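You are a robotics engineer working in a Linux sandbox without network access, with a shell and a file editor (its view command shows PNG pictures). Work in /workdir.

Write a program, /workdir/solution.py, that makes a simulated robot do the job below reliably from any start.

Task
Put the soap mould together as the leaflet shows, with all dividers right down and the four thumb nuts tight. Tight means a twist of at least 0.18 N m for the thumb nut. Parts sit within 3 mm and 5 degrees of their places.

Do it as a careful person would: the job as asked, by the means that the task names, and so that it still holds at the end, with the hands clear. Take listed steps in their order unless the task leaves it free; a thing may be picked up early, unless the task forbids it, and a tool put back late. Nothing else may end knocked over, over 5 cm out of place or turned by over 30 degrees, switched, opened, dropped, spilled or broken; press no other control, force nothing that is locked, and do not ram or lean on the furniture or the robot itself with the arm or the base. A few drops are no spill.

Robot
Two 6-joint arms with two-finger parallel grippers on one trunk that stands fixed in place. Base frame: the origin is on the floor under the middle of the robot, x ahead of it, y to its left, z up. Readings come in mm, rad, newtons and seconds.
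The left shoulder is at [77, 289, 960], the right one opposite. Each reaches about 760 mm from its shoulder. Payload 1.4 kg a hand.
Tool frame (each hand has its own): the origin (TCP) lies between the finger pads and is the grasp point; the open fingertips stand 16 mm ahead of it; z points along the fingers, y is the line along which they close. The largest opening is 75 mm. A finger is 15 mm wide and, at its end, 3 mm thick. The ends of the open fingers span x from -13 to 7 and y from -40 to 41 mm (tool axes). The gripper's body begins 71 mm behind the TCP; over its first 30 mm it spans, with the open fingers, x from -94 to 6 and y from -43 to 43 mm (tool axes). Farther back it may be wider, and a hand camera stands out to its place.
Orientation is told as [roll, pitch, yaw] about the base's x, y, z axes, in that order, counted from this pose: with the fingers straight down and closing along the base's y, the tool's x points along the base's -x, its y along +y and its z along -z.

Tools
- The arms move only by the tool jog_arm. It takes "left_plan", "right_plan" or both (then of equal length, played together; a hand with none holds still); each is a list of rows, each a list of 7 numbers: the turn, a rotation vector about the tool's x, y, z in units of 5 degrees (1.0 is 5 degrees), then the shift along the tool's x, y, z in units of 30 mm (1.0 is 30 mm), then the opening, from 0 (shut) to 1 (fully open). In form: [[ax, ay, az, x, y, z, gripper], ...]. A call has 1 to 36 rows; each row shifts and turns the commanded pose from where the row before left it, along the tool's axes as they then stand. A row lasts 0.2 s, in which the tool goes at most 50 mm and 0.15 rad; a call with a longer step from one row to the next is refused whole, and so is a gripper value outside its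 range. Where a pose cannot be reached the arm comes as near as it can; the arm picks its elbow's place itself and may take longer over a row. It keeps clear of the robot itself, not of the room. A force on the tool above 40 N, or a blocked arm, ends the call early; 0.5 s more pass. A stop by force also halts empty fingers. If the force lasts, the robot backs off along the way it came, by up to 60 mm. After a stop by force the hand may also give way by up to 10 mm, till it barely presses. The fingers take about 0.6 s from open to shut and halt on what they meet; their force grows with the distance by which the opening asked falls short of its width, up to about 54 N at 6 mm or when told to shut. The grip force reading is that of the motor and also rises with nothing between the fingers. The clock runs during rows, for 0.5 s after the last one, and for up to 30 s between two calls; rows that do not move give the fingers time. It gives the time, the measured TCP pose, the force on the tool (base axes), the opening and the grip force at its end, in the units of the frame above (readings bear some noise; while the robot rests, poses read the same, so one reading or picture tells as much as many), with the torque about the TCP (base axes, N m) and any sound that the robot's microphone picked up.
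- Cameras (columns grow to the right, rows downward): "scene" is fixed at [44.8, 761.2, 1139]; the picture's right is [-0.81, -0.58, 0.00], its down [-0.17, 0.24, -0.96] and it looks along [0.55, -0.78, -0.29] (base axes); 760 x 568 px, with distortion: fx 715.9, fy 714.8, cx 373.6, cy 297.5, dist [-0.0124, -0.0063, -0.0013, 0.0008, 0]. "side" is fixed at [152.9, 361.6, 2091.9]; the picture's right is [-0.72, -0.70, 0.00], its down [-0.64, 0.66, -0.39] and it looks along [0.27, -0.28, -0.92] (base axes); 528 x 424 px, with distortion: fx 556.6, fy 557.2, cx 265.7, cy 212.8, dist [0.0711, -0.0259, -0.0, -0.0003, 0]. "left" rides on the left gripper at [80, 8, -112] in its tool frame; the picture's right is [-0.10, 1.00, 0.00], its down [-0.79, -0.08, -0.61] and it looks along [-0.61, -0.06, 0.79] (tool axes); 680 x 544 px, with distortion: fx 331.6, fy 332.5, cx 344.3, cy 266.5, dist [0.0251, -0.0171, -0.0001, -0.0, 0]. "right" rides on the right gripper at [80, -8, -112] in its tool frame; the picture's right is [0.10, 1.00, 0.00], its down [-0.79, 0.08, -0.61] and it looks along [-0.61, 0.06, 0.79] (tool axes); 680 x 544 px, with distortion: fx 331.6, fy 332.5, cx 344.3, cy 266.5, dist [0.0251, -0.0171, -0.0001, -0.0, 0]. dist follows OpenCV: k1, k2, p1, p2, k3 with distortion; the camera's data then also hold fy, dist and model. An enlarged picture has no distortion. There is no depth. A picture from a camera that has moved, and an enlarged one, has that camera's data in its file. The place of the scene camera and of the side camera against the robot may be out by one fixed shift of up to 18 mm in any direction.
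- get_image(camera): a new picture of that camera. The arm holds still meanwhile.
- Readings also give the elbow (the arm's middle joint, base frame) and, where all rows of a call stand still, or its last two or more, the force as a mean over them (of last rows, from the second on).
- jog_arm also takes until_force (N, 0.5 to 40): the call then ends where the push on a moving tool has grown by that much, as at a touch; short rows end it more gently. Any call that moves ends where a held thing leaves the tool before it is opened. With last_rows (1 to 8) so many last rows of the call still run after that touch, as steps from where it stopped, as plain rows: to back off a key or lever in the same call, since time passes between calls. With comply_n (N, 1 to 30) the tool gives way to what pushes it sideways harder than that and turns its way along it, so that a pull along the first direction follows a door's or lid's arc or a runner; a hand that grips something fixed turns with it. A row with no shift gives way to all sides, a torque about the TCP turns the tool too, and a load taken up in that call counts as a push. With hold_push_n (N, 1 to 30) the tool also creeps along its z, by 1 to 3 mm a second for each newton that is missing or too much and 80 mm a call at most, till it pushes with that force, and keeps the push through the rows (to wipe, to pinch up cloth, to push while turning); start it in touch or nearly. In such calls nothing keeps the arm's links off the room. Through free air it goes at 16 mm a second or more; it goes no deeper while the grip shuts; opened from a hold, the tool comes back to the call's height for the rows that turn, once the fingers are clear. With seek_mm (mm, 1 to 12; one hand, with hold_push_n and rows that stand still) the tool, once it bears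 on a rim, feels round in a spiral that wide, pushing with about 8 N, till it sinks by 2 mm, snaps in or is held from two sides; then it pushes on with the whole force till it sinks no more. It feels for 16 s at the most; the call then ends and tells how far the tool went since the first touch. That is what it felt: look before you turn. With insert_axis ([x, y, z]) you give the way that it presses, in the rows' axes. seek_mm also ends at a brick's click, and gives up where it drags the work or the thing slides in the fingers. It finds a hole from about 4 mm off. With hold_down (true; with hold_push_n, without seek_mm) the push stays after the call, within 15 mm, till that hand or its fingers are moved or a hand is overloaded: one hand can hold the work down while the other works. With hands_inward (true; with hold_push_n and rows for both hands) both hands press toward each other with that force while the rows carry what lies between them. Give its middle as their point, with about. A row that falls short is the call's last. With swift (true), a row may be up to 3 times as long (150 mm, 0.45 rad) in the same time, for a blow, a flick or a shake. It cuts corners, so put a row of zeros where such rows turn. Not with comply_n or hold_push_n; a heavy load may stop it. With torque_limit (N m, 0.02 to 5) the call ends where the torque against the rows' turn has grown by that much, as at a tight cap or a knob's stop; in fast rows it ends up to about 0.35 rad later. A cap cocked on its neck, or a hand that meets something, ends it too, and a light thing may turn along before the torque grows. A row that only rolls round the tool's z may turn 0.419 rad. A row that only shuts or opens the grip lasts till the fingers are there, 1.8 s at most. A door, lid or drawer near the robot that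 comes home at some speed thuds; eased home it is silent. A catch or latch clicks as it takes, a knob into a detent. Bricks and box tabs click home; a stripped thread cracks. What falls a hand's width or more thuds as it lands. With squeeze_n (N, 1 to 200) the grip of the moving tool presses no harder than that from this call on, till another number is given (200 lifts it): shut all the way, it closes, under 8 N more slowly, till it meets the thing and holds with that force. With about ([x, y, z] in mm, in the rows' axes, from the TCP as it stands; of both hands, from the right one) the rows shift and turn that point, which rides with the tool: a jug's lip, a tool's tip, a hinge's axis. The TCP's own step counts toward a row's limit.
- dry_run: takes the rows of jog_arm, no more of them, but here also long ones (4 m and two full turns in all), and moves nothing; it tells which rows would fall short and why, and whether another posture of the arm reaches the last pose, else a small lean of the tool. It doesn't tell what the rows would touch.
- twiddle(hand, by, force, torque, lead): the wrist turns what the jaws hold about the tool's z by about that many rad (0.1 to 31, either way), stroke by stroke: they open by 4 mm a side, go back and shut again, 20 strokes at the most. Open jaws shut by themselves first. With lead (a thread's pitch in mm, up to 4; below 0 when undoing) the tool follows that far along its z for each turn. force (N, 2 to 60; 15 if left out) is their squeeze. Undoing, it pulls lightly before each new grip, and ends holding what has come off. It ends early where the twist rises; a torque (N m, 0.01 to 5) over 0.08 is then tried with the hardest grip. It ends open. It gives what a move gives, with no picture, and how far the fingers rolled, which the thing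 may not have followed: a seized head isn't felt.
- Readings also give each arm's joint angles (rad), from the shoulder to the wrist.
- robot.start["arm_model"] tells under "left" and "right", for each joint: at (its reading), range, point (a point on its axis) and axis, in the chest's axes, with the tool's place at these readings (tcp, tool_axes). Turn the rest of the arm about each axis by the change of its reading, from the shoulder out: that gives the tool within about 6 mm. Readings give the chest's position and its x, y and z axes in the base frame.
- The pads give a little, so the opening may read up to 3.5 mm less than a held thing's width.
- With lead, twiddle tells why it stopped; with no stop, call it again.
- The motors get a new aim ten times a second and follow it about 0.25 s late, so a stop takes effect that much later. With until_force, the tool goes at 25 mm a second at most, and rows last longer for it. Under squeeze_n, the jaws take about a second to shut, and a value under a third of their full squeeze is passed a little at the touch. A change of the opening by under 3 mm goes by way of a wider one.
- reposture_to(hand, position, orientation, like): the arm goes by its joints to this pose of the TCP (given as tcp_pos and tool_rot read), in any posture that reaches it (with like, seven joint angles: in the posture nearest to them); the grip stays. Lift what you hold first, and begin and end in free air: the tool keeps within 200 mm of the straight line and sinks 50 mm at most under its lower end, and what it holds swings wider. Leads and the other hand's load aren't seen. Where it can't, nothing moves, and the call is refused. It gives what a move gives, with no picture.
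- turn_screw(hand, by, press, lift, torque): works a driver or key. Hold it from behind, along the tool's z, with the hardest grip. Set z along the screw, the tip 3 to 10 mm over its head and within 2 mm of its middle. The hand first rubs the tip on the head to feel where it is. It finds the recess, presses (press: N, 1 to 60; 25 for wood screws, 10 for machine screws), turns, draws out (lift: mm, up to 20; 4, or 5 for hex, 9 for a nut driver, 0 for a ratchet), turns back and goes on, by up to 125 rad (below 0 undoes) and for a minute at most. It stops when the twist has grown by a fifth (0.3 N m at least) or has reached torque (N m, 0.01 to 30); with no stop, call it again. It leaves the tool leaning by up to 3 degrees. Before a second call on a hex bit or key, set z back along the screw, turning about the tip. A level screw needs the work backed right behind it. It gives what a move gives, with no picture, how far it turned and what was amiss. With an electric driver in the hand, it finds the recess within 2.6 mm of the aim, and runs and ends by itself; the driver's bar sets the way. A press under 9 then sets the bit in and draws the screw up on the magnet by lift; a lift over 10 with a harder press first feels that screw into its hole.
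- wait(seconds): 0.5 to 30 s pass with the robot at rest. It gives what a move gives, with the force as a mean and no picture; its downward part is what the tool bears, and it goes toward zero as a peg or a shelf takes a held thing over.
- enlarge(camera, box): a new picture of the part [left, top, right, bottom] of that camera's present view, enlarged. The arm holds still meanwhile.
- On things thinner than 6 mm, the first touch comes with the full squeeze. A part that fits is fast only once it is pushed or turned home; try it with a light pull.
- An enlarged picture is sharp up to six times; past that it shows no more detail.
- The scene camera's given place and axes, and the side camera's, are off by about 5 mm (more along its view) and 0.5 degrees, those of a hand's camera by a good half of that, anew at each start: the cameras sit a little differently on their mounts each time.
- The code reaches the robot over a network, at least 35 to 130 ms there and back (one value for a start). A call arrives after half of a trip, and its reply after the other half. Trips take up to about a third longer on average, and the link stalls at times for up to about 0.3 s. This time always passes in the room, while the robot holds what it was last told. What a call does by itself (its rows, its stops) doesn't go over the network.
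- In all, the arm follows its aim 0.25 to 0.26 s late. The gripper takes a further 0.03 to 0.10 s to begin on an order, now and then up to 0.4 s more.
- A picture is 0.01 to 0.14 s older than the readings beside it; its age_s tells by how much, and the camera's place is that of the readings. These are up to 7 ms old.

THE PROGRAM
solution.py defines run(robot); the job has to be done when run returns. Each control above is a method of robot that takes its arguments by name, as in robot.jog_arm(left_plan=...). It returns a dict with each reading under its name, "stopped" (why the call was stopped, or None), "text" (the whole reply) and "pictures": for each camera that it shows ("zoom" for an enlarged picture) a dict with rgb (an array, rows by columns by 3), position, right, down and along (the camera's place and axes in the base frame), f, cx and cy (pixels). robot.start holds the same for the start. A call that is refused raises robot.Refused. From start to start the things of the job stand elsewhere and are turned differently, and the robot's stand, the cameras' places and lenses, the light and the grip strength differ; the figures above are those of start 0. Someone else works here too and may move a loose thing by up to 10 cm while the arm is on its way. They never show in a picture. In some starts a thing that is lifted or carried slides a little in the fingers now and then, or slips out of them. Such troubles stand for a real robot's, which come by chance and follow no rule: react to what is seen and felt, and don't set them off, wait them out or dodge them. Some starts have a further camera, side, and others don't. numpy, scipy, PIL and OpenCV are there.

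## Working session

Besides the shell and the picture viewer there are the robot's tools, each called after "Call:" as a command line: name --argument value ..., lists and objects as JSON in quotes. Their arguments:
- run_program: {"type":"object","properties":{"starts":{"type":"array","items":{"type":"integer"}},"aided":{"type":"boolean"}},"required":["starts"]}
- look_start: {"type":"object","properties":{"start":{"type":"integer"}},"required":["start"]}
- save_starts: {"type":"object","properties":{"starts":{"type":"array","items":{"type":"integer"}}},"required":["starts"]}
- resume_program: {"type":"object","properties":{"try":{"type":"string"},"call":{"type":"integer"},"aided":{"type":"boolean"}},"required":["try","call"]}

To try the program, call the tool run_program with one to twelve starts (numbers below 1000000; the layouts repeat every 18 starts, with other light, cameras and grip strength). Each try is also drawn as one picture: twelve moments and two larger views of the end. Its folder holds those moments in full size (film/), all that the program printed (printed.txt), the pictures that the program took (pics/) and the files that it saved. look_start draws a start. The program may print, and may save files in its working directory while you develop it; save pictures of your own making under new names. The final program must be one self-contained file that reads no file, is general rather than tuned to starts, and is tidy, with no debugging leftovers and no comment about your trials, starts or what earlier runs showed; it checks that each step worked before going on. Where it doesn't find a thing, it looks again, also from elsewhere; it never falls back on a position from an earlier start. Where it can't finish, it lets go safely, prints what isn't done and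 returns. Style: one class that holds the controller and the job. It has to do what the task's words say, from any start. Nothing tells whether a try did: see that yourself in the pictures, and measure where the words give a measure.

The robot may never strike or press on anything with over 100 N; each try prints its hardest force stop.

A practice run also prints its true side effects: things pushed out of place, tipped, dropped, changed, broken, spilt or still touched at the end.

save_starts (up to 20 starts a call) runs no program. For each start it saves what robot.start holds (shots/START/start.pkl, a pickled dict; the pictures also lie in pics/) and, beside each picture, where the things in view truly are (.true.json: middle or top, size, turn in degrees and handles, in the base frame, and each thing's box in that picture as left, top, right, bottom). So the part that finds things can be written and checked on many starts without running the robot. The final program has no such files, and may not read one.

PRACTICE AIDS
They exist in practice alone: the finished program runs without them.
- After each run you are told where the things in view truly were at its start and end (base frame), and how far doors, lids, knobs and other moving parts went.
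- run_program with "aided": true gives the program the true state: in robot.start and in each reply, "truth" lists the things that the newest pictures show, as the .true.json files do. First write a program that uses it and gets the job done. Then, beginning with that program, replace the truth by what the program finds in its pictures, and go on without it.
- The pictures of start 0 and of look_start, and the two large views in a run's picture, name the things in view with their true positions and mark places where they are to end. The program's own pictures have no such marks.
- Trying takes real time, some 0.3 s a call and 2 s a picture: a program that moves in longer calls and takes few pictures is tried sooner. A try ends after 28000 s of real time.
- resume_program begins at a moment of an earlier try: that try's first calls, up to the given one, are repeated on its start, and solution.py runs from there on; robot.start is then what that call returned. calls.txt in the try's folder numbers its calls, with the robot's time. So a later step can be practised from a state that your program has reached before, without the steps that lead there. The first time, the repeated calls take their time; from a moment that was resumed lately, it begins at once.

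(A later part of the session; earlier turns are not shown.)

```bash
cd /workdir && cat src/87_nuts.py src/90_job.py
```

```text
    # ------------------------------------------------------------------------ the nuts

    def stroke_angles(self, arm, seat, tools):
        """For holds of a nut on its seat: the turns about the stud, and which of them a stroke spans."""
        outward = seat[:3, 3] - arm.links[0]
        middle = np.arctan2(outward[1], outward[0]) - heading(seat) - np.arctan2(-tools[:, 1, 0], -tools[:, 0, 0])
        angles = middle[:, None] + np.linspace(2.1, -2.1, 43)
        turns = np.tile(np.eye(4), (*angles.shape, 1, 1))
        turns[..., :3, :3] = Rotation.from_rotvec(angles.reshape(-1, 1) * Z).as_matrix().reshape(*angles.shape, 3, 3)
        poses = seat @ turns @ tools[:, None]
        free = self.strain(arm, poses, shifted(poses, 12 * Z)) < 0.4
        free[:, 21] &= self.reach(arm, poses[:, 21], 45) < 1.1
        return angles, np.c_[np.cumprod(free[:, 21::-1], 1)[:, :0:-1], np.cumprod(free[:, 21:], 1)] > 0

    def screwing_costs(self, arm, place, tools):
        seat = self.pose(self.base) @ place
        angles, spanned = self.stroke_angles(arm, seat, tools)
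        costs = np.where(spanned.sum(1) > 12, 30 / (spanned.sum(1) + 1), np.inf)
        costs += 20 * np.maximum(0, tools[:, 2, 2] + 0.82)  # a hand that leans far needs wide swings
        return costs, np.array([seat @ frame(rotation=turn(Z, angle)) for angle in angles[:, 21]])

    @staticmethod
    def lift_of(nut):
        return nut.T[2, 3] - nut.place[2, 3]

    def swing(self, arm, nut, hold, start, end, sinking=0.0, speed=0.135, **options):
        """Works the fingers, then turns the hand about a nut from one angle to another."""
        seat = self.pose(self.base) @ nut.place @ frame(self.lift_of(nut) * Z)
        shares = np.linspace(0, 1, int(abs(end - start) / speed) + 2)[1:]
        poses = [seat @ frame(-share * sinking * Z, turn(Z, start + share * (end - start))) @ hold
                 for share in shares]
        self.follow({arm: [self.joints(arm, pose) for pose in poses]}, pause=True, **options)

    def bearing(self, arm, nut, hold, near):
        """The angle about the stud at which the hand stands."""
        return near + wrapped(heading(inverse(self.pose(self.base) @ nut.place) @ arm.T @ inverse(hold)) - near)

    def look_at_nut(self, arm, nut):
        """Measures how high a nut is on its stud, and where the turning has taken the base."""
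        lift = self.lift_of(nut)
        for again in (False, True):
            if again:
                self.loosen(self.base, [7, 7, 0, 0, 0, 0.04])
                self.check_mould([self.look(arm, parts=self.mould()).seen])
            seat = self.pose(self.base) @ nut.place
            self.put(nut, self.base, shifted(seat, lift * Z), [0.3, 0.3, 2, 0.02, 0.02, 0.001])
            self.loosen(self.base, [1.5, 1.5, 0, 0, 0, 0.008])
            seen = self.look(arm, carry(seat, corners((-60, -60, -40), (60, 60, 45))), self.mould()).seen
            self.note('nut', self.lift_of(nut), seen[nut], self.pose(self.base)[:2, 3], heading(self.pose(self.base)))
            if seen[nut][0] > 0.5 - 0.1 * again and self.lift_of(nut) < 7.5:
                return
        nut.known, nut.place = False, None
        raise Setback('the nut is not on its stud')

    def run_down(self, arm, nut, hold, first, last):
        """Turns a nut by up to five strokes between two angles; tells whether it came to resist."""
        sinking = (first - last) / (2 * np.pi)
        for _ in range(int(np.clip(self.lift_of(nut) / sinking + 1.6, 1, 5))):
            arm.opening = NUT_OPENING
            self.swing(arm, nut, hold, self.bearing(arm, nut, hold, (first + last) / 2), first)
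            arm.opening, sunk = 0, np.clip(self.lift_of(nut), 0, sinking)
            try:
                self.swing(arm, nut, hold, first, last, sunk, squeeze_n=22, torque_limit=0.08,
                           force=-1.5 * (self.lift_of(nut) > 5) * Z)
            except Stop as stop:
                self.note('stopped', stop, arm.width, self.lift_of(nut), self.bearing(arm, nut, hold, (first + last) / 2) - first)
                return True
            self.note('stroke', arm.width, self.reply[arm.name + '_wrist_torque'][2], (self.relative(arm, self.base) @ inverse(hold))[:3, 3] - nut.T[:3, 3])
            if arm.width < 20:
                raise Setback('the hand has lost the nut')
            nut.T = shifted(nut.T, -sunk * Z)
        return False

    def tighten(self, arm, nut, hold, angle):
        """Turns a seated nut on with a firm grip; tells whether it came to resist enough.

        The same turn with open fingers first tells how much of the torque read is friction.
        """
        readings = []
        for step in range(-3, 10):
            arm.opening = NUT_OPENING * (step < 0)
            self.swing(arm, nut, hold, angle - 0.06 * step, angle - 0.06 * (step + 1), 0, 0.025, squeeze_n=200)
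            readings.append(self.reply[arm.name + '_wrist_torque'][2])
            twist = np.mean(readings[-3:]) - np.clip(np.mean(readings[:3]), 0.08, 0.2)
            self.note('tighten', readings[-1], round(twist, 2), arm.width, round(heading(self.relative(arm, self.base) @ inverse(hold)), 3), (1000 * (arm.aim - arm.q)).round())
            if twist > TIGHT or step > 2 and twist < 0.08:
                break
        self.grip(arm, 0)
        self.grip(arm, NUT_OPENING)
        return twist > TIGHT - 0.03

    def screw(self, arm, nut):
        """Runs a nut down its stud till it resists, then tightens it."""
        endings = self.endings(nut, nut.place)[arm]
        if endings.min() == np.inf:
            raise Setback('the stud is out of reach')
        hold = HOLDS['nut'].tools[endings.argmin()]
        angles, spanned = self.stroke_angles(arm, self.pose(self.base) @ nut.place, hold[None])
        first, last = angles[spanned][[0, -1]]
        middle = np.clip(angles[0, 21], last + 0.65, first - 0.3)
        for _ in range(12):
            before = self.lift_of(nut)
            resists = self.run_down(arm, nut, hold, first, last)
            arm.opening = NUT_OPENING
            self.swing(arm, nut, hold, self.bearing(arm, nut, hold, middle), middle + 0.3)
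            self.look_at_nut(arm, nut)
            if self.lift_of(nut) < (3.2 if resists or self.lift_of(nut) > before - 0.25 else 0):
                nut.done = self.tighten(arm, nut, hold, middle)
                if nut.done:
                    break
        self.withdraw(arm, NUT_OPENING)
        if not nut.done:
            raise Setback('a nut does not get tight')

    def screwer(self, nut, present=None):
        """The arm that turns a nut best, and its hold; it shouldn't have to reach across."""
        endings, aside = self.endings(nut, nut.place), self.pose(nut)[1, 3]
        arm = min(self.arms, key=lambda arm: endings[arm].min() + max(0, -arm.side * aside) / 60 - 0.8 * (arm is present))
        return arm, HOLDS['nut'].tools[endings[arm].argmin()]

    def return_to_nut(self, nut):
        """Brings a hand down around a nut that is on its stud already; gives that hand."""
        arm, hold = self.screwer(nut)
        turned = inverse(self.pose(self.base)) @ self.screwing_costs(arm, nut.place, hold[None])[1][0]
        self.park(self.other(arm))
        arm.opening = NUT_OPENING + 6
        self.travel(arm, shifted(self.pose(self.base) @ turned, 40 * Z) @ hold)
        self.look_at_nut(arm, nut)
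        self.line(arm, shifted(self.pose(self.base) @ turned, self.lift_of(nut) * Z) @ hold, 8)
        return arm

    # ------------------------------------------------------------------------ the job

    def install(self, arm, place, goal):
        part = arm.holding
        watchers = self.engage(arm, place, goal)
        if part.name != 'nut':
            return self.seat(arm, watchers)
        self.park(self.other(arm))
        self.attach(part, self.base)
        arm.holding = None
        self.grip(arm, NUT_OPENING)
        self.save('onstud')
        if self.screwer(part, arm)[0] is arm:
            self.screw(arm, part)
        else:
            self.withdraw(arm, NUT_OPENING)

    def deliver(self, arm, place):
        """Brings the held part to its place, or to where it can be taken with a better hold."""
        part, take = arm.holding, arm.take
        take.hold, take.tries = inverse(part.T), take.tries + 1
        cost, goal = self.placing_costs(arm, part, place, take.hold[None])
        if take.direct and cost[0] < np.inf and take.tries < 4:
            return self.install(arm, place, goal[0])
        self.park(self.other(arm))
        part.place, endings = None, self.endings(part, place)
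        if take.tries < 6 and (stop := self.stopover(take, self.spots(part), endings)):
            return self.set_down(arm, *stop[1:])
        if take.tries < 8 and (meeting := self.meeting(take, endings)):
            return self.hand_over(arm, *meeting[1:])
        return self.put_back(arm)

    def put_back(self, arm):
        """Lays the held part on a free spot, or where it came from, and lets go."""
        part, cloud = arm.holding, self.obstacles(arm, parked=True)
        self.park(self.other(arm))
        spots, hold = (self.spots(part)[:, None] @ SYMMETRIES[part.name]).reshape(-1, 4, 4), inverse(part.T)
        if arm.take.origin is not None:
            spots = np.vstack([spots, arm.take.origin[None]])
        for index in cheapest(self.reach(arm, spots @ hold, 30), 60):
            opening = self.opening_for(spots[index] @ hold, arm.width, cloud)
            if opening:
                return self.set_down(arm, spots[index], opening)
        raise Setback('there is no room for the %s' % part.name)

    def next_place(self):
        """The kind of part that the leaflet asks for next and its place, or None."""
        for kind, places in PLACES.items():
            free = [place for place in places if not any(part.done and part.place is place for part in self.kit)]
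            if free:
                order = np.array([-0.1, -1 if kind == 'nut' else 1, 0])
                return kind, min(free, key=lambda place: carry(self.pose(self.base), place[:3, 3]) @ order)
        return None

    def search(self, kind):
        """Looks again, each time from other outlooks, for whatever is missing or in doubt."""
        for part in self.kit:
            if part.doubted and not part.done:
                part.known = part.doubted = False
        self.survey(SEARCHES[self.searches % len(SEARCHES)], kind == 'nut')
        self.searches += 1
        self.show()

    def audit(self):
        """Looks the finished mould over with both hands; tells whether all is still in its place."""
        for arm in self.arms:
            arm.opening = 0
        self.travel_both({arm: OUTLOOKS[0] for arm in self.arms})
        bounds = carry(self.pose(self.base), self.base.shape.corners)
        self.loosen(self.base, [3, 3, 0, 0, 0, 0.02])
        seen = [self.look(arm, bounds, self.mould()).seen for arm in self.arms]
        self.note('audit', [[(part.name[:2], round(each[part][0], 2), each[part][1]) for part in self.kit] for each in seen])
        for part in self.kit:
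            if all(each[part][0] < 0.3 < 0.6 < each[self.base][0] and each[part][1] > 12 for each in seen):
                part.known, part.done, part.place = False, False, None
        return all(part.done for part in self.kit)

    def advance(self):
        """Does the next thing that the job asks for; tells whether there was one."""
        if self.next_place() is None:
            return not self.audit()
        kind, place = self.next_place()
        parts = [part for part in self.kit if part.name == kind and part.known and not part.done]
        missing = [part for part in self.kit if not part.done and (part.doubted or not part.known)
                   and (part.name != 'nut' or kind == 'nut')]
        holder = next((arm for arm in self.arms if arm.holding), None)
        started = [part for part in parts if kind == 'nut' and part.place is not None]
        if holder and self.base.known and holder.holding.name == kind:
            self.deliver(holder, place)
        elif holder:
            self.put_back(holder)
        elif not (self.base.known and self.board.known and parts) or missing and self.searches < 1 + (kind == 'end'):
            if self.searches > 5:
                raise Setback('the %s cannot be found' % (kind if self.board.known else 'base'))
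            self.search(kind)
        elif self.base_astray():
            self.draw_base()
        elif started:
            self.screw(self.return_to_nut(started[0]), started[0])
        else:
            take = self.plan(parts, place)
            if take is None:
                for part in parts:
                    part.doubted, self.searches = True, 0
                raise Setback('the %s cannot be reached' % kind)
            self.note('plan', kind, take.arm, take.direct, round(take.cost, 1), round(take.excess, 1), (take.hold @ [0, 0, 8, 1])[:3], np.arcsin(take.hold[0, 2]))
            self.pick(take)
            self.searches = 0
        return True

    def recover(self):
        """Gets the hands free of the work and of each other after a setback, and notes what they have lost."""
        self.drop_views()
        for arm in sorted(self.arms, key=lambda arm: -arm.T[2, 3]):
            part, other = arm.holding, self.other(arm)
            if part and abs(arm.width - arm.take.width) > 3 + arm.take.excess * (arm.width > arm.take.width):
                self.restart(part, self.pose(part))
                part.known, part.place, arm.holding = False, None, None
            with contextlib.suppress(Setback):
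                if not arm.holding and arm.opening == 0 and arm.width > 2:
                    self.grip(arm, min(arm.width + 12, OPENING))
                if arm.T[2, 3] < BOARD + 120:
                    self.rise(arm, min(60, BOARD + 130 - arm.T[2, 3]))
                elif not arm.holding and self.clearance(arm.T, arm.width, self.berth(other, other.q)) < 20:
                    self.line(arm, shifted(arm.T, 50 * arm.side * Y + 15 * Z), 20)
                if arm.holding:
                    self.grip(arm, 0, 200)

    def run(self):
        setbacks = 0
        while setbacks < PATIENCE:
            try:
                if not self.advance():
                    break
                self.save('step')
            except (Setback, self.robot.Refused) as setback:
                print('Setback:', setback)
                self.note('SETBACK', setback)
                setbacks += 1
                with contextlib.suppress(Setback, self.robot.Refused):
                    self.recover()
                self.save('setback')
        self.finish()

    def finish(self):
        """Lets go of everything, takes the hands away and tells what isn't done."""
        for arm in self.arms:
            with contextlib.suppress(Setback, self.robot.Refused):
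                if arm.holding:
                    self.put_back(arm)
        with contextlib.suppress(Setback, self.robot.Refused):
            self.recover()
            self.park(*self.arms)
        undone = [part.name for part in self.kit if not part.done]
        print('Not in place: ' + ', '.join(undone) if undone else 'The mould is assembled and its nuts are tight.')


def run(robot):
    MouldAssembler(robot).run()
```

```bash
cd /workdir && cat src/30_vision.py
```

```text
    # ------------------------------------------------------------------------ seeing

    def photograph(self, arm, points=None):
        """A picture by the hand's camera, enlarged to the given points."""
        camera = arm.camera
        middle, half = camera.frame / 2, camera.frame / 2
        if points is not None:
            spots = pixels(camera, carry(inverse(self.pose(camera)), points))
            low, high = np.clip([spots.min(0) - 22, spots.max(0) + 22], 0, camera.frame)
            half = half * np.clip(((high - low) / camera.frame).max(), 0.25, 1)
            middle = np.clip((low + high) / 2, half, camera.frame - half)
        box = [int(round(edge)) for edge in (*(middle - half), *(middle + half))]
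        picture = self.robot.enlarge(camera=arm.name, box=box)['pictures']['zoom']
        return self.new_view(arm, picture)

    def new_view(self, arm, picture):
        rgb = np.ascontiguousarray(picture['rgb'], np.uint8)
        view = Record(node=arm.camera, arm=arm, focal=picture['f'], tint=arm.tint, rgb=rgb,
                      centre=np.array([picture['cx'], picture['cy']]), chances=None, specks=None,
                      smooth=cv2.GaussianBlur(rgb.astype(np.float32), (0, 0), 0.8))
        view.blocked = np.zeros(rgb.shape[:2], np.uint8)
        for each in self.arms:
            pieces = [carry(each.T, piece) for piece in self.hand_pieces(each.width, each is not arm)]
            if each is not arm:
                ball = corners((-38, -38, -38), (38, 38, 38))
                pieces += [np.vstack([ball + a, ball + b])
                           for a, b in zip(each.links[1:4], each.links[2:5])]
            self.paint(view.blocked, view, pieces)
        rim = 2 * int(view.focal / 90) + 1
        view.blocked = cv2.dilate(view.blocked, np.ones((rim, rim), np.uint8))
        return view

    @staticmethod
    def hand_pieces(width, whole=True):
        fingers = [(piece + width / 2 * Y) * [1, way, 1] for piece in FINGER for way in (1, -1)]
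        return fingers + [PALM] + [MOTOR, CAMERA] * whole

    def paint(self, mask, view, pieces):
        """Marks where convex pieces lie in a view."""
        to_camera = inverse(self.pose(view.node))
        for piece in pieces:
            points = carry(to_camera, piece)
            if points[:, 2].min() > 10:
                cv2.fillConvexPoly(mask, cv2.convexHull(pixels(view, points).astype(np.int32)), 1)

    def in_sight(self, view, points, solids):
        """The indices of the points that the view shows, and all points' pixels."""
        camera = self.pose(view.node)
        local = carry(inverse(camera), points)
        spots = pixels(view, local)
        limit = np.array(view.blocked.shape[::-1]) - 5
        shown = np.flatnonzero((local[:, 2] > 20) & np.all((spots > 4) & (spots < limit), 1))
        shown = shown[view.blocked[spots[shown, 1].astype(int), spots[shown, 0].astype(int)] == 0]
        if len(shown):
            shown = shown[~hidden(points[shown], camera[:3, 3], solids)]
        return shown, spots

    def solids(self, *more):
        parts = [part for part in self.parts if part.known or part in more]
        return [(self.pose(part), part.shape.boxes) for part in parts]

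    def edges_in(self, view, part, solids):
        """The part's edge samples that the view should show."""
        shape, pose, camera = part.shape, self.pose(part), self.pose(view.node)
        points, outward, outline, crease = contour(shape, carry(inverse(pose), camera[:3, 3]))
        index = np.flatnonzero(outline | crease)
        index = index[self.in_sight(view, carry(pose, points[index]), solids)[0]]
        if len(index) < 4:
            return None
        to_camera = inverse(camera) @ pose
        spots, ahead, outside, further = (pixels(view, carry(to_camera, points[index] + 0.1 * offset))
                                          for offset in (0, shape.along[index], outward[index], X))
        tangents = unit(ahead - spots)
        normals = tangents[:, ::-1] * [1, -1]
        crosswise = abs(((ahead - spots)[:, ::-1] * [1, -1] * unit(further - spots)).sum(1)) / 0.1  # px a mm
        normals *= np.where(((outside - spots) * normals).sum(1) < 0, -1, 1)[:, None]
        bold = (outline | shape.mark)[index]
        underside = np.minimum(shape.first @ pose[2, :3], shape.second @ pose[2, :3])[index] < -0.7
        return Record(view=view, part=part, index=index, points=points[index], spots=spots, tangents=tangents,
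                      normals=normals, colours=shape.colours[index], bold=bold,
                      trust=np.where(bold & ~underside, 1, 0.3),
                      detail=shape.detail[index] * np.clip(2.5 * crosswise - 0.5, 0, 1))

    def misfit(self, edges, lines):
        """How far (px) the samples lie from the given lines, and its slope against a twist."""
        camera = self.pose(edges.view.node)
        world = carry(self.pose(edges.part), edges.points)
        local = carry(inverse(camera), world)
        slope = np.c_[edges.normals, -(edges.normals * local[:, :2]).sum(1) / local[:, 2]]
        slope = slope * (edges.view.focal / local[:, 2:]) @ camera[:3, :3].T
        miss = lines - (pixels(edges.view, local) * edges.normals).sum(1)
        return miss, np.c_[slope, np.cross(world - PIVOT, slope)]

    def doubt(self, edges):
        """How far (px) the filter expects the samples to be off."""
        rows = self.misfit(edges, 0)[1] @ (self.twist(edges.part) - self.twist(edges.view.node))
        return np.sqrt(np.percentile((rows @ self.cov * rows).sum(1), 75))

    @staticmethod
    def trace(edges, width):
        """Looks across each sample for the picture's likeliest edge within about width px."""
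        span = int(2.3 * width) + 4
        across = np.arange(-span, span + 1)[None, :, None] * edges.normals[:, None]
        profile = sum(sample(edges.view.smooth, (edges.spots + way * edges.tangents)[:, None] + across)
                      for way in (-1.5, 0, 1.5)) / 3
        slope = (profile[:, 2:] - profile[:, :-2]) / 2
        steepness = np.sqrt(slope.mean(2) ** 2 + 6 * slope.var(2))
        strength = steepness[:, 1:-1] * 130 / (profile[:, 2:-2].mean(2) + 40)
        alike = likeness(colour_features(profile) - edges.view.tint, edges.colours[:, None], 2)
        inside, outside = alike[:, :-4], alike[:, 4:]
        before, here, after = steepness[:, :-2], steepness[:, 1:-1], steepness[:, 2:]
        offsets = np.arange(-span + 2, span - 1)
        merit = np.sqrt(np.minimum(strength, 25)) * np.exp(-0.5 * (offsets / width) ** 2)
        merit *= (0.1 + inside * (1 - 0.7 * outside * edges.bold[:, None]))
        merit *= (here >= before) & (here > after) & (strength > 1.3)
        best = np.arange(len(merit)), merit.argmax(1)
        curve = np.minimum(before[best] - 2 * here[best] + after[best], -1e-6)
        edges.offsets = offsets[best[1]] + np.clip(0.5 * (before[best] - after[best]) / curve, -1, 1)
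        edges.lines = (edges.spots * edges.normals).sum(1) + edges.offsets
        edges.strength = np.minimum(1, strength[best] / 7) * (merit[best] > 0)
        edges.alike = inside[best]
        edges.weights = edges.strength * edges.trust * np.minimum(1, 0.25 + 2 * edges.alike)
        edges.width = width

    def evidence(self, edges):
        """The normal equations of the samples for a twist, each edge being off a little as a whole."""
        miss, slope = self.misfit(edges, edges.lines)
        scale, rows = 0.55 * edges.width, np.c_[slope, miss]
        weights = edges.weights / (1 + (miss / scale) ** 2) ** 2 / (TUNE.sample * scale) ** 2
        segments = edges.part.shape.segments[edges.index]
        blur = np.hypot(TUNE.px, TUNE.mm * np.linalg.norm(slope[:, :3], axis=1))
        shared = blur[:, None] * np.c_[segments[:, None] == np.unique(segments), TUNE.dilate * edges.bold]
        mixed = shared.T * weights @ rows
        return rows.T * weights @ rows - mixed.T @ np.linalg.solve(
            shared.T * weights @ shared + np.eye(len(mixed)), mixed)

    def fit(self, views, parts, narrowing=0.6):
        """Refines the whole estimate by the parts' edges in the views; returns those edges."""
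        start, total = self.snapshot(), np.zeros(len(self.cov))
        pairs = [(view, part, None) for view in views for part in parts]
        while True:
            solids, found = self.solids(*parts), []
            for view, part, width in pairs:
                edges = self.edges_in(view, part, solids)
                if edges is not None:
                    width = width or np.clip(2 * self.doubt(edges) + TUNE.extra * view.focal / 300, 2.5, 24)
                    self.trace(edges, width)
                    edges.chain = self.twist(part) - self.twist(view.node)
                    found.append(edges)
            for _ in range(2):
                information, pull = np.zeros_like(self.cov), np.zeros(len(total))
                for edges in found:
                    evidence = self.evidence(edges)
                    information += edges.chain.T @ evidence[:6, :6] @ edges.chain
                    pull += edges.chain.T @ evidence[:6, 6]
                spread = np.linalg.solve(np.eye(len(total)) + self.cov @ information, self.cov)
                total = spread @ (pull + information @ total)
                self.restore(start, total)
            if all(edges.width <= TUNE.final for edges in found):
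                break
            pairs = [(edges.view, edges.part, max(TUNE.final, narrowing * edges.width)) for edges in found]
        self.cov = (spread + spread.T) / 2
        return found

    def marks(self, edges):
        """How well the picture confirms each sample, from 0 to 1."""
        miss = self.misfit(edges, edges.lines)[0] / (0.8 + edges.view.focal / 700)
        return (np.exp(-0.5 * miss ** 2) * np.minimum(1, 2.5 * edges.strength)
                * np.minimum(1, 0.3 + 4 * edges.alike))

    def agreement(self, found, part):
        """The share of the part's edges that the pictures confirm, and their number of samples."""
        found = [edges for edges in found if edges.part is part]
        count = sum(edges.trust.sum() for edges in found)
        return float(sum(edges.trust @ self.marks(edges) for edges in found) / max(count, 1)), int(count)

    def weigh_flip(self, view, part):
        """Turns a part over if the pictures so far speak for its other side."""
        pose = part.T
        for part.T, sign in ((pose @ part.shape.flip, -1), (pose, 1)):
            edges = self.edges_in(view, part, self.solids())
            if edges is not None:
                self.trace(edges, 1.5)
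                part.evidence += sign * (edges.trust * edges.detail) @ (self.marks(edges) - 0.45)
        if part.evidence < 0:
            self.attach(part, part.parent, part.shape.flip)
            self.note('flipped', part, part.evidence)
        part.evidence = min(abs(part.evidence), 6)

    def note_tint(self, view):
        """Takes the board's colour in the view as the reference for all other colours."""
        if self.board.known:
            grid = carry(self.pose(self.board), np.mgrid[-420:421:12, -130:131:12, 0:1].reshape(3, -1).T)
        else:
            grid = np.mgrid[-80:61:8, -300:301:8, 0:1].reshape(3, -1).T - PLATE * Z
            grid = grid + self.pose(self.base)[:3, 3]
        shown, spots = self.in_sight(view, grid, self.solids())
        if len(shown) > 40:
            features = colour_features(sample(view.smooth, spots[None, shown]))[0]
            features = features[np.all(abs(features - view.tint) < (0.7, 0.15, 0.15), 1)]
            if len(features) > 0.4 * len(shown):
                view.tint = view.arm.tint = np.median(features, 0)
                view.chances = None

    def keep(self, view):
        """Gives a view its own place in the filter, so that it can be searched later."""
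        view.node = self.new_node('view', view.node, frame(), np.zeros(6))
        self.attach(view.node, self.ground)
        return view

    def drop_views(self):
        kept = [node for node in self.nodes if node.name != 'view']
        self.nodes, self.cov = kept, self.cov[:kept[-1].at.stop, :kept[-1].at.stop]
```

```bash
cd /workdir && cat src/80_planning.py src/85_handling.py
```

```text
    # ------------------------------------------------------------------------ planning

    def opening_for(self, tool, width, cloud):
        """The opening with which the hand can come to this pose and leave it, or None."""
        for gap in (9, 6, 4):
            if all(self.clearance(tool @ frame(-back * Z), width + 2 * gap, cloud) > 2
                   for back in (0, 20, 45)):
                return min(width + 2 * gap, OPENING)
        return None

    def reach(self, arm, tools, rise):
        """The cost of coming down to tool poses from a height and of backing off from them."""
        costs = self.strain(arm, tools, tools @ frame(-45 * Z), shifted(tools, rise * Z))
        return np.where(tools[..., 2, 2] < -0.5, costs, np.inf)

    def placing_costs(self, arm, part, place, tools):
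        """For each hold, the cost of fitting the part in its place and the symmetry it takes."""
        if part.name == 'nut':
            return self.screwing_costs(arm, place, tools)
        goals = self.pose(self.base) @ place @ SYMMETRIES[part.name]
        costs = 1.5 * self.reach(arm, goals[:, None] @ tools, STAGES[part.name][0].lifts.mean() + 20)
        return costs.min(0), goals[costs.argmin(0)]

    def endings(self, part, place):
        """For each arm, the cost of each hold for fitting the part; infinite where it can't."""
        holds, endings = HOLDS[part.name], {}
        for arm in self.arms:
            cloud = self.obstacles(arm, [part], parked=True)
            costs, goals = self.placing_costs(arm, part, place, holds.tools)
            endings[arm] = np.full(len(costs), np.inf)
            for index in cheapest(costs + holds.costs, 200):
                if self.clearance(goals[index] @ holds.tools[index], holds.widths[index] + 12, cloud) > 2:
                    endings[arm][index] = costs[index] + holds.costs[index]
        return endings

    def takes(self, arm, part, onward, count):
        """The best ways to pick the part up, given what each hold costs afterwards."""
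        holds, cloud, found = HOLDS[part.name], self.obstacles(arm, [part], parked=True), {}
        tools = self.pose(part) @ holds.skewed
        costs = self.reach(arm, tools, 36) + holds.skew_costs + onward[:, None]
        costs += (self.in_rack(part) is not None) * (holds.excess > 0) * holds.unsure[:, None]
        for missed in self.misses:
            costs += 1.5 * np.all(abs(tools - missed) < (0.2, 0.2, 0.2, 25), (-1, -2))
        for index, skew in cheapest(costs, 400):
            family, width, excess = holds.families[index], holds.widths[index], holds.excess[index, skew]
            if family not in found and (opening := self.opening_for(tools[index, skew], width + excess, cloud)):
                found[family] = Record(arm=arm, part=part, cost=costs[index, skew], hold=holds.tools[index],
                                       on_part=holds.skewed[index, skew], width=width, excess=excess,
                                       opening=opening, direct=False, origin=self.pose(part), tries=0)
            if len(found) == count:
                break
        return list(found.values())

    def spots(self, part):
        """Free and level poses on the board or the base where the part can wait upright."""
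        cloud, size, poses = self.obstacles(self.left, [part], parked=True), part.shape.size, []
        centres = carry(self.pose(self.board), np.mgrid[-330:331:30, -120:61:30, 0:1].reshape(3, -1).T)
        if all(other.name == 'end' for other in self.kit if other.done):
            on_base = carry(self.pose(self.base), np.mgrid[-70:71:35, -40:41:40, 0:1].reshape(3, -1).T)
            centres = np.vstack([centres, on_base])
        elif part.name == 'nut':
            ledges = np.mgrid[-75:76:25, -86:87:172, 0:1].reshape(3, -1).T
            centres = np.vstack([centres, carry(self.pose(self.base), ledges)])
        feet, around = (corners(-reach, reach)[::2] for reach in (0.35 * size + 4, 0.5 * size + 12))
        for centre in centres:
            near = cloud[np.linalg.norm(cloud - centre, axis=1) < size[0] / 2 + 60]
            for angle in np.radians(np.arange(0, 360, 30 if part.name != 'nut' else 360)):
                pose = self.pose(self.base) @ frame(rotation=turn(Z, angle))
                pose[:3, 3] = centre + size[2] / 2 * Z
                if (np.all(abs(self.floor(carry(pose, feet)) - centre[2]) < 2)
                        and np.all(self.floor(carry(pose, around)) < centre[2] + 2)
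                        and box_distance(carry(inverse(pose), near), part.shape.bounds[None]) > min(14, size[0] / 6)):
                    poses.append(pose)
        return np.array(poses).reshape(-1, 4, 4)

    def releases(self, take):
        """The poses, relative to its upright rest, in which a part may be let go, and their costs.

        A nut that is let go leaning tips onto its foot, or else comes to lie nearer to upright.
        """
        kind, outline, hand = take.part.name, take.part.shape.corners, np.vstack(self.hand_pieces(take.width))
        floor, poses, costs = outline[:, 2].min(), [], []
        for tilt in np.radians(np.arange(-84, 85, 12) if kind == 'nut' else [0]):
            rotation = turn(take.hold[:3, 1], tilt)
            pose = frame((floor - (outline @ rotation[2]).min()) * Z, rotation)
            lean, gap = np.arccos(-(pose @ take.hold)[2, 2].clip(-1, 1)), carry(pose @ take.hold, hand)[:, 2].min() - floor
            poses += list(SYMMETRIES[kind] @ pose)
            costs += [2 * abs(tilt) + REGRIP * (abs(tilt) > 0.45) + 3 * max(0, lean - 0.65) if gap > 0 else np.inf]
        return np.array(poses), np.repeat(costs, len(SYMMETRIES[kind]))

    def stopover(self, take, spots, endings):
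        """The best spot to leave the part for a better hold, as (cost, pose, opening), or None."""
        holds, cloud, options = HOLDS[take.part.name], self.obstacles(take.arm, [take.part], parked=True), []
        releases, extra = self.releases(take)
        poses = spots[:, None] @ releases
        seconds = [(arm, index) for arm in self.arms for index in cheapest(endings[arm], 54)]
        before = self.reach(take.arm, poses @ take.hold, 30) + extra
        after = np.array([endings[arm][index] + self.reach(arm, spots @ holds.tools[index], 30)
                          for arm, index in seconds] + [np.full(len(spots), np.inf)]).T
        for spot in cheapest(before.min(1) + after.min(1), 50):
            firsts = ((before[spot, k], poses[spot, k], opening) for k in cheapest(before[spot], 8)
                      if (opening := self.opening_for(poses[spot, k] @ take.hold, take.width, cloud)))
            laters = (after[spot, k] for k in cheapest(after[spot], 16) if self.opening_for(
                spots[spot] @ holds.tools[seconds[k][1]], holds.widths[seconds[k][1]], cloud))
            if (first := next(firsts, None)) and (later := next(laters, None)) is not None:
                options.append((first[0] + later, *first[1:]))
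            if len(options) == 3:
                break
        return min(options, key=lambda option: option[0], default=None)

    def meeting(self, take, endings):
        """The best way to pass the part to the other hand, as (cost, pose, its take), or None."""
        holds, giver, taker = HOLDS[take.part.name], take.arm, self.other(take.arm)
        later = np.where(holds.tools[:, 2, 2] < -0.6, REGRIP + 1 + holds.costs, np.inf)
        onward, poses, options = np.minimum(endings[taker], later), MEETINGS @ inverse(take.hold), []
        offers = self.strain(giver, MEETINGS, MEETINGS @ frame(-45 * Z)) + 1 + MEETINGS[:, 2, 2]
        poses, offers = poses[offers < np.inf], offers[offers < np.inf]
        fingers = carry(take.hold, hand_skin(take.width + 6))
        for index in cheapest(onward, 300):
            tool, width = holds.tools[index], holds.widths[index]
            if all(hand_gap(carry(inverse(tool @ frame(-back * Z)), fingers), width + 16) > room
                   for back, room in ((0, 4), (25, 8), (50, 8))):
                costs = offers + self.strain(taker, poses @ tool, poses @ tool @ frame(-50 * Z))
                for spot in cheapest(costs, 8):
                    if self.arms_apart({giver: poses[spot] @ take.hold, taker: poses[spot] @ tool}):
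                        options.append((costs[spot] + onward[index], poses[spot], Record(
                            arm=taker, part=take.part, hold=tool, width=width, excess=0, opening=width + 16,
                            direct=endings[taker][index] <= later[index], origin=None, tries=0)))
                        break
            if len(options) == 6:
                break
        return min(options, key=lambda option: option[0], default=None)

    def arms_apart(self, tools):
        """Whether the arms keep to their sides, and clear of all below, with the hands at these poses."""
        links = [chain(arm.side, joints_for(arm.side, tool))[1][2:5] for arm, tool in tools.items()]
        gap = np.linalg.norm(links[0][:, None] - links[1], axis=2).min()
        sides = sum(arm.side * points[2, 1] for arm, points in zip(tools, links))
        return gap > 170 and sides > 100 and min(points[:, 2].min() for points in links) > BOARD + 140

    def plan(self, parts, place):
        """The best way to pick up one of the parts: for its place, a stop on the way or a handover."""
        endings, holds = self.endings(parts[0], place), HOLDS[parts[0].name]
        options = [take for part in parts for arm in self.arms
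                   for take in self.takes(arm, part, endings[arm], 1)]
        for take in options:
            take.direct = True
        for part in parts:
            if min([take.cost for take in options], default=np.inf) > REGRIP:
                spots = self.spots(part)
                for take in [take for arm in self.arms
                             for take in self.takes(arm, part, np.where(holds.upright, REGRIP + holds.costs / 2, np.inf), 5)]:
                    stop = self.stopover(take, spots, endings)
                    take.cost += stop[0] if stop else np.inf
                    options.append(take)
        if all(take.cost == np.inf for take in options):
            for take in [take for part in parts for arm in self.arms
                         for take in self.takes(arm, part, REGRIP + holds.costs / 3, 10)]:
                meeting = self.meeting(take, endings)
                take.cost += meeting[0] if meeting else np.inf
                options.append(take)
        best = min(options, key=lambda take: take.cost, default=None)
        return best if best and best.cost < np.inf else None

    # ------------------------------------------------------------------------ picking up and putting down

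    def confirm(self, arm, part):
        """Looks at a part from close by, or else searches for it; tells whether it lies as was thought."""
        pose, nut = self.pose(part), part.name == 'nut'
        self.loosen(part, [2, 2, 1, 0.05, 0.05, 0] if nut else [0.7, 0.7, 0.2, 0.01, 0.003, 0.01])
        view = self.look(arm, pose[:3, 3] + corners((-45, -45, 0), (45, 45, 0)) if nut else None)
        share, count = self.reconsider(part, view) if nut else view.seen[part]
        if share < 0.87 and abs(shift := self.best_shift(part, [view])) > 3:
            self.restart(part, self.pose(part) @ frame(shift * X))
            share, count = self.agreement(self.fit([view], [part]), part)
        if share < 0.6 or count < 10:
            part.known, part.place = False, None
            self.find_part(part, [self.look(arm)], True)
            raise Setback('the %s is not where it was' % part.name)
        part.doubted, change = False, step_between(pose, self.pose(part))
        return np.linalg.norm(change[:3]) < 12 and np.linalg.norm(change[3:5 if nut else 6]) < (0.4 if nut else 0.15)

    def reconsider(self, nut, view):
        """Tries every way in which a nut may rest on a close view; gives how well the best agrees."""
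        pose = self.pose(nut)
        floor = self.floor(pose[:3, 3])[0]
        trials = [self.trial(nut, [view], each) for each in [pose, *resting('nut', *pose[:2, 3], floor)]]
        self.note('reconsider', np.array([trial.merit for trial in trials]), np.array([np.degrees(np.arccos(trial.pose[2, 2])) for trial in trials]).astype(int))
        best = max(trials, key=lambda trial: trial.merit)
        if best.merit < trials[0].merit + 0.03 or best.pose[:3, 2] @ trials[0].pose[:3, 2] > 0.97:
            best = trials[0]
        self.restart(nut, best.pose)
        if best.pose[2, 2] > 0.99 and abs(best.pose[2, 3] - floor - 8.5) < 4:
            level = frame([*best.pose[:2, 3], floor + 8.5], turn(Z, heading(best.pose)))
            self.impose(nut, None, level, [9, 9, 0.4, 0.01, 0.01, 1])
        return self.agreement(self.fit([view], [nut]), nut)

    def in_hand(self, arm, pose, slide, swivel):
        """Sets the held part's pose, which the pads fix but for a slide and a turn between them."""
        part, closing = arm.holding, np.eye(3)[abs(pose[1, :3]).argmax()]
        spread = np.r_[np.where(closing, 0.5, slide), np.where(closing, swivel, 0.02)]
        if part.name == 'nut':
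            spread = np.r_[[min(slide, 1.5)] * 3, swivel, swivel, 0.001]
        self.put(part, arm, arm.T @ pose, spread)

    def check_hold(self, arm):
        if abs(arm.width - arm.take.width) > (3 if arm.take.width < 8 else 4.5):
            raise Setback('the %s has slipped' % arm.holding.name)

    def unrack(self, arm, pose):
        """Frees a bar held askew, which would jam if lifted: raises one end, then draws it out."""
        part, cloud, start = arm.holding, self.obstacles(arm, [self.board]), arm.T
        length, _, height = part.shape.size
        ways = []
        for along in (pose[:3, 0], -pose[:3, 0]):
            heel = frame(pose[:3, 3] - length / 2 * along - height / 2 * Z)
            tilted = heel @ frame(rotation=turn(np.cross(along, Z), 0.19)) @ inverse(heel) @ start
            drawn = shifted(tilted, 66 * along)
            gap = self.clearance(drawn, arm.width, cloud, (part.shape, inverse(start) @ shifted(pose, 8 * Z)))
            overhang = max(0, (pose[:3, 3] - start[:3, 3]) @ along - 8)
            cost = self.strain(arm, tilted, drawn, shifted(drawn, 30 * Z)) - min(gap, 5) + overhang / 4
            ways.append((cost, along, tilted, drawn))
        _, along, tilted, drawn = min(ways, key=lambda way: way[0])
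        for goal in (tilted, drawn):
            try:
                self.line(arm, goal, 7)
            except Stop:  # the robot takes a bar that rolls straight for one that slips out
                if arm.width < arm.take.width - 3:
                    raise
                self.line(arm, goal, 7)
        short = (drawn[:3, 3] - arm.T[:3, 3]) @ along
        if short > 7:
            self.shove(arm, min(short, 20) * along)

    def grasp(self, take, goal, squeeze=200):
        """Goes in from a hover, shuts the fingers and tells whether they met the part."""
        arm = take.arm
        for attempt in range(3):
            if attempt:
                self.line(arm, goal @ frame(-45 * Z), 14)
            self.line(arm, goal @ frame(-26 * Z), 5, learn=0.8)
            miss = abs(step_between(arm.T, goal)[:2])
            if np.all(miss < (2.5, 1.5)):
                break
        if np.any(miss > (6, 4)):
            raise Setback('the hand does not get to the %s' % take.part.name)
        self.line(arm, goal, 6, learn=0.6)
        self.grip(arm, 0, squeeze)
        self.note('gripped', arm.width, step_between(goal, arm.T))
        if not max(-4.5, 2 - take.width) < arm.width - take.width < min(take.width / 8 + 0.6, 3) + take.excess:
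            self.withdraw(arm, take.opening)
            return False
        arm.holding, arm.take = take.part, take
        self.in_hand(arm, shifted(inverse(take.hold), step_between(arm.T, goal)[:3] * [1, 0, 1]), 2.5, 0.05)
        return True

    @contextlib.contextmanager
    def trying(self, take):
        """Notes a hold as a poor one unless what is done with it succeeds."""
        self.misses.append(self.pose(take.part) @ take.on_part)
        yield
        self.misses.pop()

    def pick(self, take):
        arm, part, hover = take.arm, take.part, take.on_part @ frame(-45 * Z)
        self.park(self.other(arm))
        arm.opening = take.opening
        with self.trying(take):
            self.travel(arm, self.pose(part) @ hover)
        for again in (False, True):
            if not self.confirm(arm, part):
                raise Setback('the %s lies otherwise than it seemed to' % part.name)
            if again or np.linalg.norm(step_between(arm.T, self.pose(part) @ hover)[:2]) < 8:
                break
            self.line(arm, self.pose(part) @ hover, 8)
        part.done = part.parent is self.base and part.name != 'nut' and self.sits(part)
        if not part.done:
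            with self.trying(take):
                self.lift(arm, part, take)

    def lift(self, arm, part, take):
        pose, jammed = self.pose(part), take.excess > 0 and self.in_rack(part) is not None
        if self.clearance(pose @ take.on_part, take.opening, self.obstacles(arm, [part])) < 0.5:
            raise Setback('something stands too near the %s' % part.name)
        goal = shifted(pose @ take.on_part, -1.5 * (take.width > 45) * Z)  # a flat divider is thin
        if not self.grasp(take, goal, 5 if jammed else 200):
            part.known, part.place = False, None
            raise Setback('the hand missed the %s' % part.name)
        rise, part.place = 36 if part.place is None else 66, None
        if jammed:
            self.unrack(arm, pose)
            self.grip(arm, 0, 200)
        self.rise(arm, rise)
        self.loosen(self.ground, [1, 1, 0, 0, 0, 0.002])
        self.check_hold(arm)

    def rise(self, arm, height):
        """Lifts the hand, drawing it in as far as the arm's reach and the wall ask for."""
        inward = unit((arm.links[0] - arm.T[:3, 3]) * [1, 1, 0])
        leftward = np.clip(5 - self.wall_gap(arm.T, carry(arm.T, CAMERA)), 0, 40) * Y
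        goals = [shifted(arm.T, height * (Z + share * inward) + leftward) for share in (0, 0.3, 0.7, 1.5)]
        self.line(arm, next((goal for goal in goals if self.strain(arm, goal) < np.inf), goals[0]), 12)

    def withdraw(self, arm, opening):
        arm.holding = None
        self.grip(arm, min(opening, OPENING))
        self.line(arm, arm.T @ frame(-45 * Z), 14)

    def set_down(self, arm, spot, opening):
        part = arm.holding
        self.travel(arm, shifted(spot, 28 * Z) @ inverse(part.T))
        self.check_hold(arm)
        self.line(arm, shifted(spot, -2 * Z) @ inverse(part.T), 7)
        if np.linalg.norm(self.pose(part)[:3, 3] - spot[:3, 3]) > 10:
            raise Setback('the %s does not come down' % part.name)
        pose = frame([*self.pose(part)[:2, 3], spot[2, 3]], spot[:3, :3])
        self.put(part, self.ground, pose, [4, 2, 0.5, 0.01, 0.01, 0.03])
        self.withdraw(arm, opening)
        self.confirm(arm, part)

    def hand_over(self, giver, pose, take):
        """Offers the held part at a pose in the air, where the other hand takes it."""
        part, taker = giver.holding, take.arm
        self.travel(giver, pose @ inverse(part.T))
        taker.opening = take.opening
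        self.travel(taker, self.pose(part) @ take.hold @ frame(-50 * Z))
        self.check_hold(giver)
        self.in_hand(giver, part.T, 4, 0.07)
        share, count = self.look(taker, parts=[part]).seen[part]
        self.look(giver, parts=[part])
        self.save('offer')
        if share < 0.45 or count < 8 or not self.grasp(take, self.pose(part) @ take.hold):
            raise Setback('the %s could not be handed over' % part.name)
        self.withdraw(giver, giver.width + 12)
        self.park(giver)
        self.check_hold(taker)
```

```bash
cd /workdir && cat tools/all2.sh; cat tools/t52.py; cat tools/rep.py; cat dev/common.py dev/full.py dev/nuts.py; ls runs 2>/dev/null | head -3; ls
```

```text
export OMP_NUM_THREADS=1
python3 tools/t2.py $1 0 1 2 3 4 5 6 7 8 > v/o1.txt 2>&1 & python3 tools/t2.py $1 9 10 11 12 13 14 15 16 17 > v/o2.txt 2>&1; wait; cat v/o1.txt v/o2.txt
import sys;sys.argv=[sys.argv[0],'0,1,2,3']+sys.argv[1:]
src=open('/workdir/tools/t2.py').read().replace("MouldAssembler.note=lambda *a:None","""def _n(s,*a): print(*[getattr(x,'name',x) for x in a])
MouldAssembler.note=_n
_w=MouldAssembler.weigh_flip
def w(s,v,p):
    e=p.evidence;_w(s,v,p)
    if p.name!='nut': print('   weigh',p.name,round(e,1),'->',round(p.evidence,1),s.relative(p,s.board)[:3,3].round(1),np.diag(s.relative(p,s.board)).round(3))
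MouldAssembler.weigh_flip=w
""")
exec(src)
# offline access to a dev run: states and pictures by call number
import sys,os;sys.path.insert(0,'/workdir/tools')
from off import *
import core
_src=open('/workdir/dev/common.py').read().replace("open('log.txt','w')","sys.stdout")
exec(_src)
def rundir(r): return r if '/' in r else glob.glob('/workdir/runs/'+r.replace('_','_start'))[0]
_maps={}
def picture(r,n):
    d=rundir(r)
    if d not in _maps:
        calls=[int(l.split()[0]) for l in open(d+'/calls.txt') if 'enlarge' in l]
        fs=sorted(glob.glob(d+'/pics/*zoom.png'),key=lambda f:int(os.path.basename(f).split('_')[0]))
        _maps[d]=dict(zip(calls[-len(fs):],fs))
    return pic(_maps[d][n])
class Quiet(Dev):
    def note(self,*a): pass
    def save(self,*a): pass
def load(r,n,cls=Quiet):
    return cls.load(Record(start={'time_s':0},Refused=KeyError),rundir(r)+'/state%04d.pkl'%n)
def states(r): return sorted(int(f[-8:-4]) for f in glob.glob(rundir(r)+'/state*.pkl'))
def reading_camera(p):
    return frame(p['position'],Rotation.from_matrix(np.array([p['right'],p['down'],p['along']]).T).as_matrix())
def whose(a,p):
    return min(a.arms,key=lambda arm:np.linalg.norm(a.pose(arm.camera)[:3,3]-p['position']))
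from reps import replies
_R={}
def at(r,n,cls=Quiet):
    """the last saved state before call n, with the readings brought up to n"""
    if r not in _R: _R[r]=replies(r)
    s=[x for x in states(r) if x<n][-1];a=load(r,s,cls)
    for k in range(s+1,n+1):
        if 'left_tcp_pos' in _R[r][k][3]: a.read(_R[r][k][3])
    return a
def view_at(a,r,n):
    p=picture(r,n);return a.new_view(a.left if _R[r][n][2]['camera']=='left' else a.right,p)
def confirms(r):
    """call numbers of the pictures from the hover before a pick"""
    out=[];armed=None
    for l in open(rundir(r)+'/log.txt'):
        w=l.split()
        if len(w)>3 and w[2]=='plan': armed=w[3] if w[3] in('end','side','nut') else w[3]+' '+w[4]
        if len(w)>3 and w[2]=='look' and armed: out.append((int(w[0]),armed));armed=None
        if 'SETBACK' in l: armed=None
    return out
import pickle, os, time, traceback, sys
np.set_printoptions(suppress=True, linewidth=220, precision=2, legacy='1.25')
class Tap:
    """counts calls"""
    def __init__(s, robot, n=0): s.r=robot; s.n=n; s.start=robot.start; s.Refused=robot.Refused; s.log=[]
    def __getattr__(s, k):
        f=getattr(s.r,k)
        def g(**a):
            r=f(**a); s.n+=1; pickle.dump((s.n,k,a,{x:y for x,y in r.items() if x!='pictures'}),REPLIES);REPLIES.flush(); s.t=r.get('time_s',getattr(s,'t',0))
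            if 'leant' in r['text'] or 'sound' in r['text'] or 'heard' in r['text']:
                for l in r['text'].split('\n'):
                    if 'leant' in l or 'sound' in l or 'heard' in l: L('   !!',s.n,l[:200])
            return r
        return g
FOLLOWS=[];REPLIES=open('replies.pkl','wb') if os.path.exists('calls.txt') or 'runs' in os.getcwd() else None
LOG=open('log.txt','w')
def L(*a): print(*a,file=LOG,flush=True)
def overlay(a,v,sc=1):
    im=v.rgb[:,:,::-1].copy();so=a.solids()
    for b in [p for p in a.parts if p.known]:
        s=a.edges_in(v,b,so)
        if s is None: continue
        for p,t,k in zip(s.spots,s.tangents,s.bold): cv2.line(im,tuple(((p-t)*16).astype(int).tolist()),tuple(((p+t)*16).astype(int).tolist()),(0,255,0) if k else(255,0,255),1,cv2.LINE_AA,4)
    return im
class Dev(MouldAssembler):
    def note(self, what, *a):
        n=self.robot.n;t=self.reply['time_s']
        if what=='look':
            arm,v,how=a;cv2.imwrite('o%04d_%s.jpg'%(n,arm.name[0]),overlay(self,v),[1,88])
            L(n,t,'look',arm.name,' '.join('%s %.2f/%d'%(p.name[:2],*s) for p,s in v.seen.items() if s[1]>12 and (s[0]<.75 or p.parent in self.arms or p is self.base)),*(['SHAKEN']+[x.name for x in how[0]] if how[0] else []),*(['SLID',how[2]] if how[1] else []))
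        elif what=='follow':
            arm,path,start,learn=a;last=path[-1]-path[len(path)//2]
            FOLLOWS.append(dict(n=n,side=arm.side,path=np.array(path),start=start,q=arm.q,aim=arm.aim,lag=arm.lag.copy(),learn=learn,hold=arm.holding and arm.holding.name))
            try: d=chain(arm.side,path[-1])[0][:3,3]-chain(arm.side,arm.q)[0][:3,3]
            except: d=0
            L(n,t,'  go',arm.name[0],len(path),np.round((path[-1]-arm.q)*1e3).astype(int),np.round(last*1e3).astype(int),d.round(1))
        else: L(n,t,what,*[getattr(x,'name',x) if isinstance(x,Record) else x for x in a])
    def save(self, tag=''):
        d={k:v for k,v in vars(self).items() if k not in('robot','reply')}
        def enc(x):
            return x
        class P(pickle.Pickler):
            def persistent_id(s,o):
                if o is Record: return 'R'
                for k,sh in SHAPES.items():
                    if o is sh: return 'S'+k
        with open('state%04d.pkl'%self.robot.n,'wb') as f: P(f).dump(d)
        pickle.dump(FOLLOWS,open('follows.pkl','wb'));L(self.robot.n,'saved',tag)
    @classmethod
    def load(cls, robot, path):
        class U(pickle.Unpickler):
            def persistent_load(s,k): return Record if k=='R' else SHAPES[k[1:]]
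        a=cls.__new__(cls);vars(a).update(U(open(path,'rb')).load());a.robot=Tap(robot,int(path[-8:-4]));a.reply=robot.start
        for p in a.kit:
            if p.place is not None: p.place=min(PLACES[p.name],key=lambda q:abs(q-p.place).sum())
        for p in a.parts: vars(p).setdefault('doubted',False)
        vars(a).setdefault('misses',[]);vars(a).setdefault('searches',0);vars(a).setdefault('drawings',0)
        if 0: a.intended=min(sum(PLACES.values(),[]),key=lambda q:abs(q-a.intended).sum())
        if 'left_tcp_pos' in robot.start: a.read(robot.start)
        return a
    def show(self):
        for p in self.parts:
            T=self.pose(p);L('  ',p.name,p.known,T[:3,3].round(1),np.degrees(Rotation.from_matrix(T[:3,:3]).as_euler('xyz')).round(1),round(getattr(p,'evidence',0),1),'DONE'*bool(p.done))
def steps(a,until,limit=3):
    bad=0
    while bad<limit and not until(a):
        try:
            if not a.advance(): break
            a.save('step')
        except Setback as e:
            L('SETBACK',e);print('setback',a.robot.n,e);bad+=1;a.save('setback')
    a.show();print('calls',a.robot.n)
PATIENCE=8
class Capped(Dev):
    def advance(self):
        if self.reply['time_s']>2500: L('TIME CAP');return False
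        return super().advance()
def run(robot):
    a=Capped(Tap(robot))
    try: a.run()
    except Exception:
        L(traceback.format_exc());print(traceback.format_exc()[-900:])
    a.show();print('calls',a.robot.n)
PATIENCE=5
class Nuts(Dev):
    def next_place(self):
        if not self.base.known or not any(p.done for p in self.kit): return super().next_place()
        end=next(p for p in self.kit if p.done and p.name=='end')
        free=[q for q in PLACES['nut'] if q[0,3]*end.place[0,3]>0 and not any(p.done and p.place is q for p in self.kit)]
        return ('nut',min(free,key=lambda q:carry(self.pose(self.base),q[:3,3])[0])) if free else None
    def plan(self,parts,place):
        if parts[0].name=='nut' and not any(p.done for p in self.kit if p.name=='nut'):
            if len(parts)<4 and not getattr(self,'more',0): self.more=1;self.search('nut');parts=[p for p in self.kit if p.name=='nut' and p.known]
            self.first=getattr(self,'first',None) or min(parts,key=lambda p:self.pose(p)[1,3])
            if self.first in parts: parts=[self.first]
        return super().plan(parts,place)
    def audit(self):
        super().audit();return True
    def advance(self):
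        if self.reply['time_s']>1000: L('TIME CAP');return False
        return super().advance()
def run(robot):
    a=Nuts(Tap(robot))
    try: a.run()
    except Exception:
        L(traceback.format_exc());print(traceback.format_exc()[-900:])
    a.show();print('calls',a.robot.n)
002_start0
003_start0
004_start0
bak
build.py
cal004.pkl
col.pkl
dev
pics
runs
shots
solution.py
src
start0
state
tools
v
```

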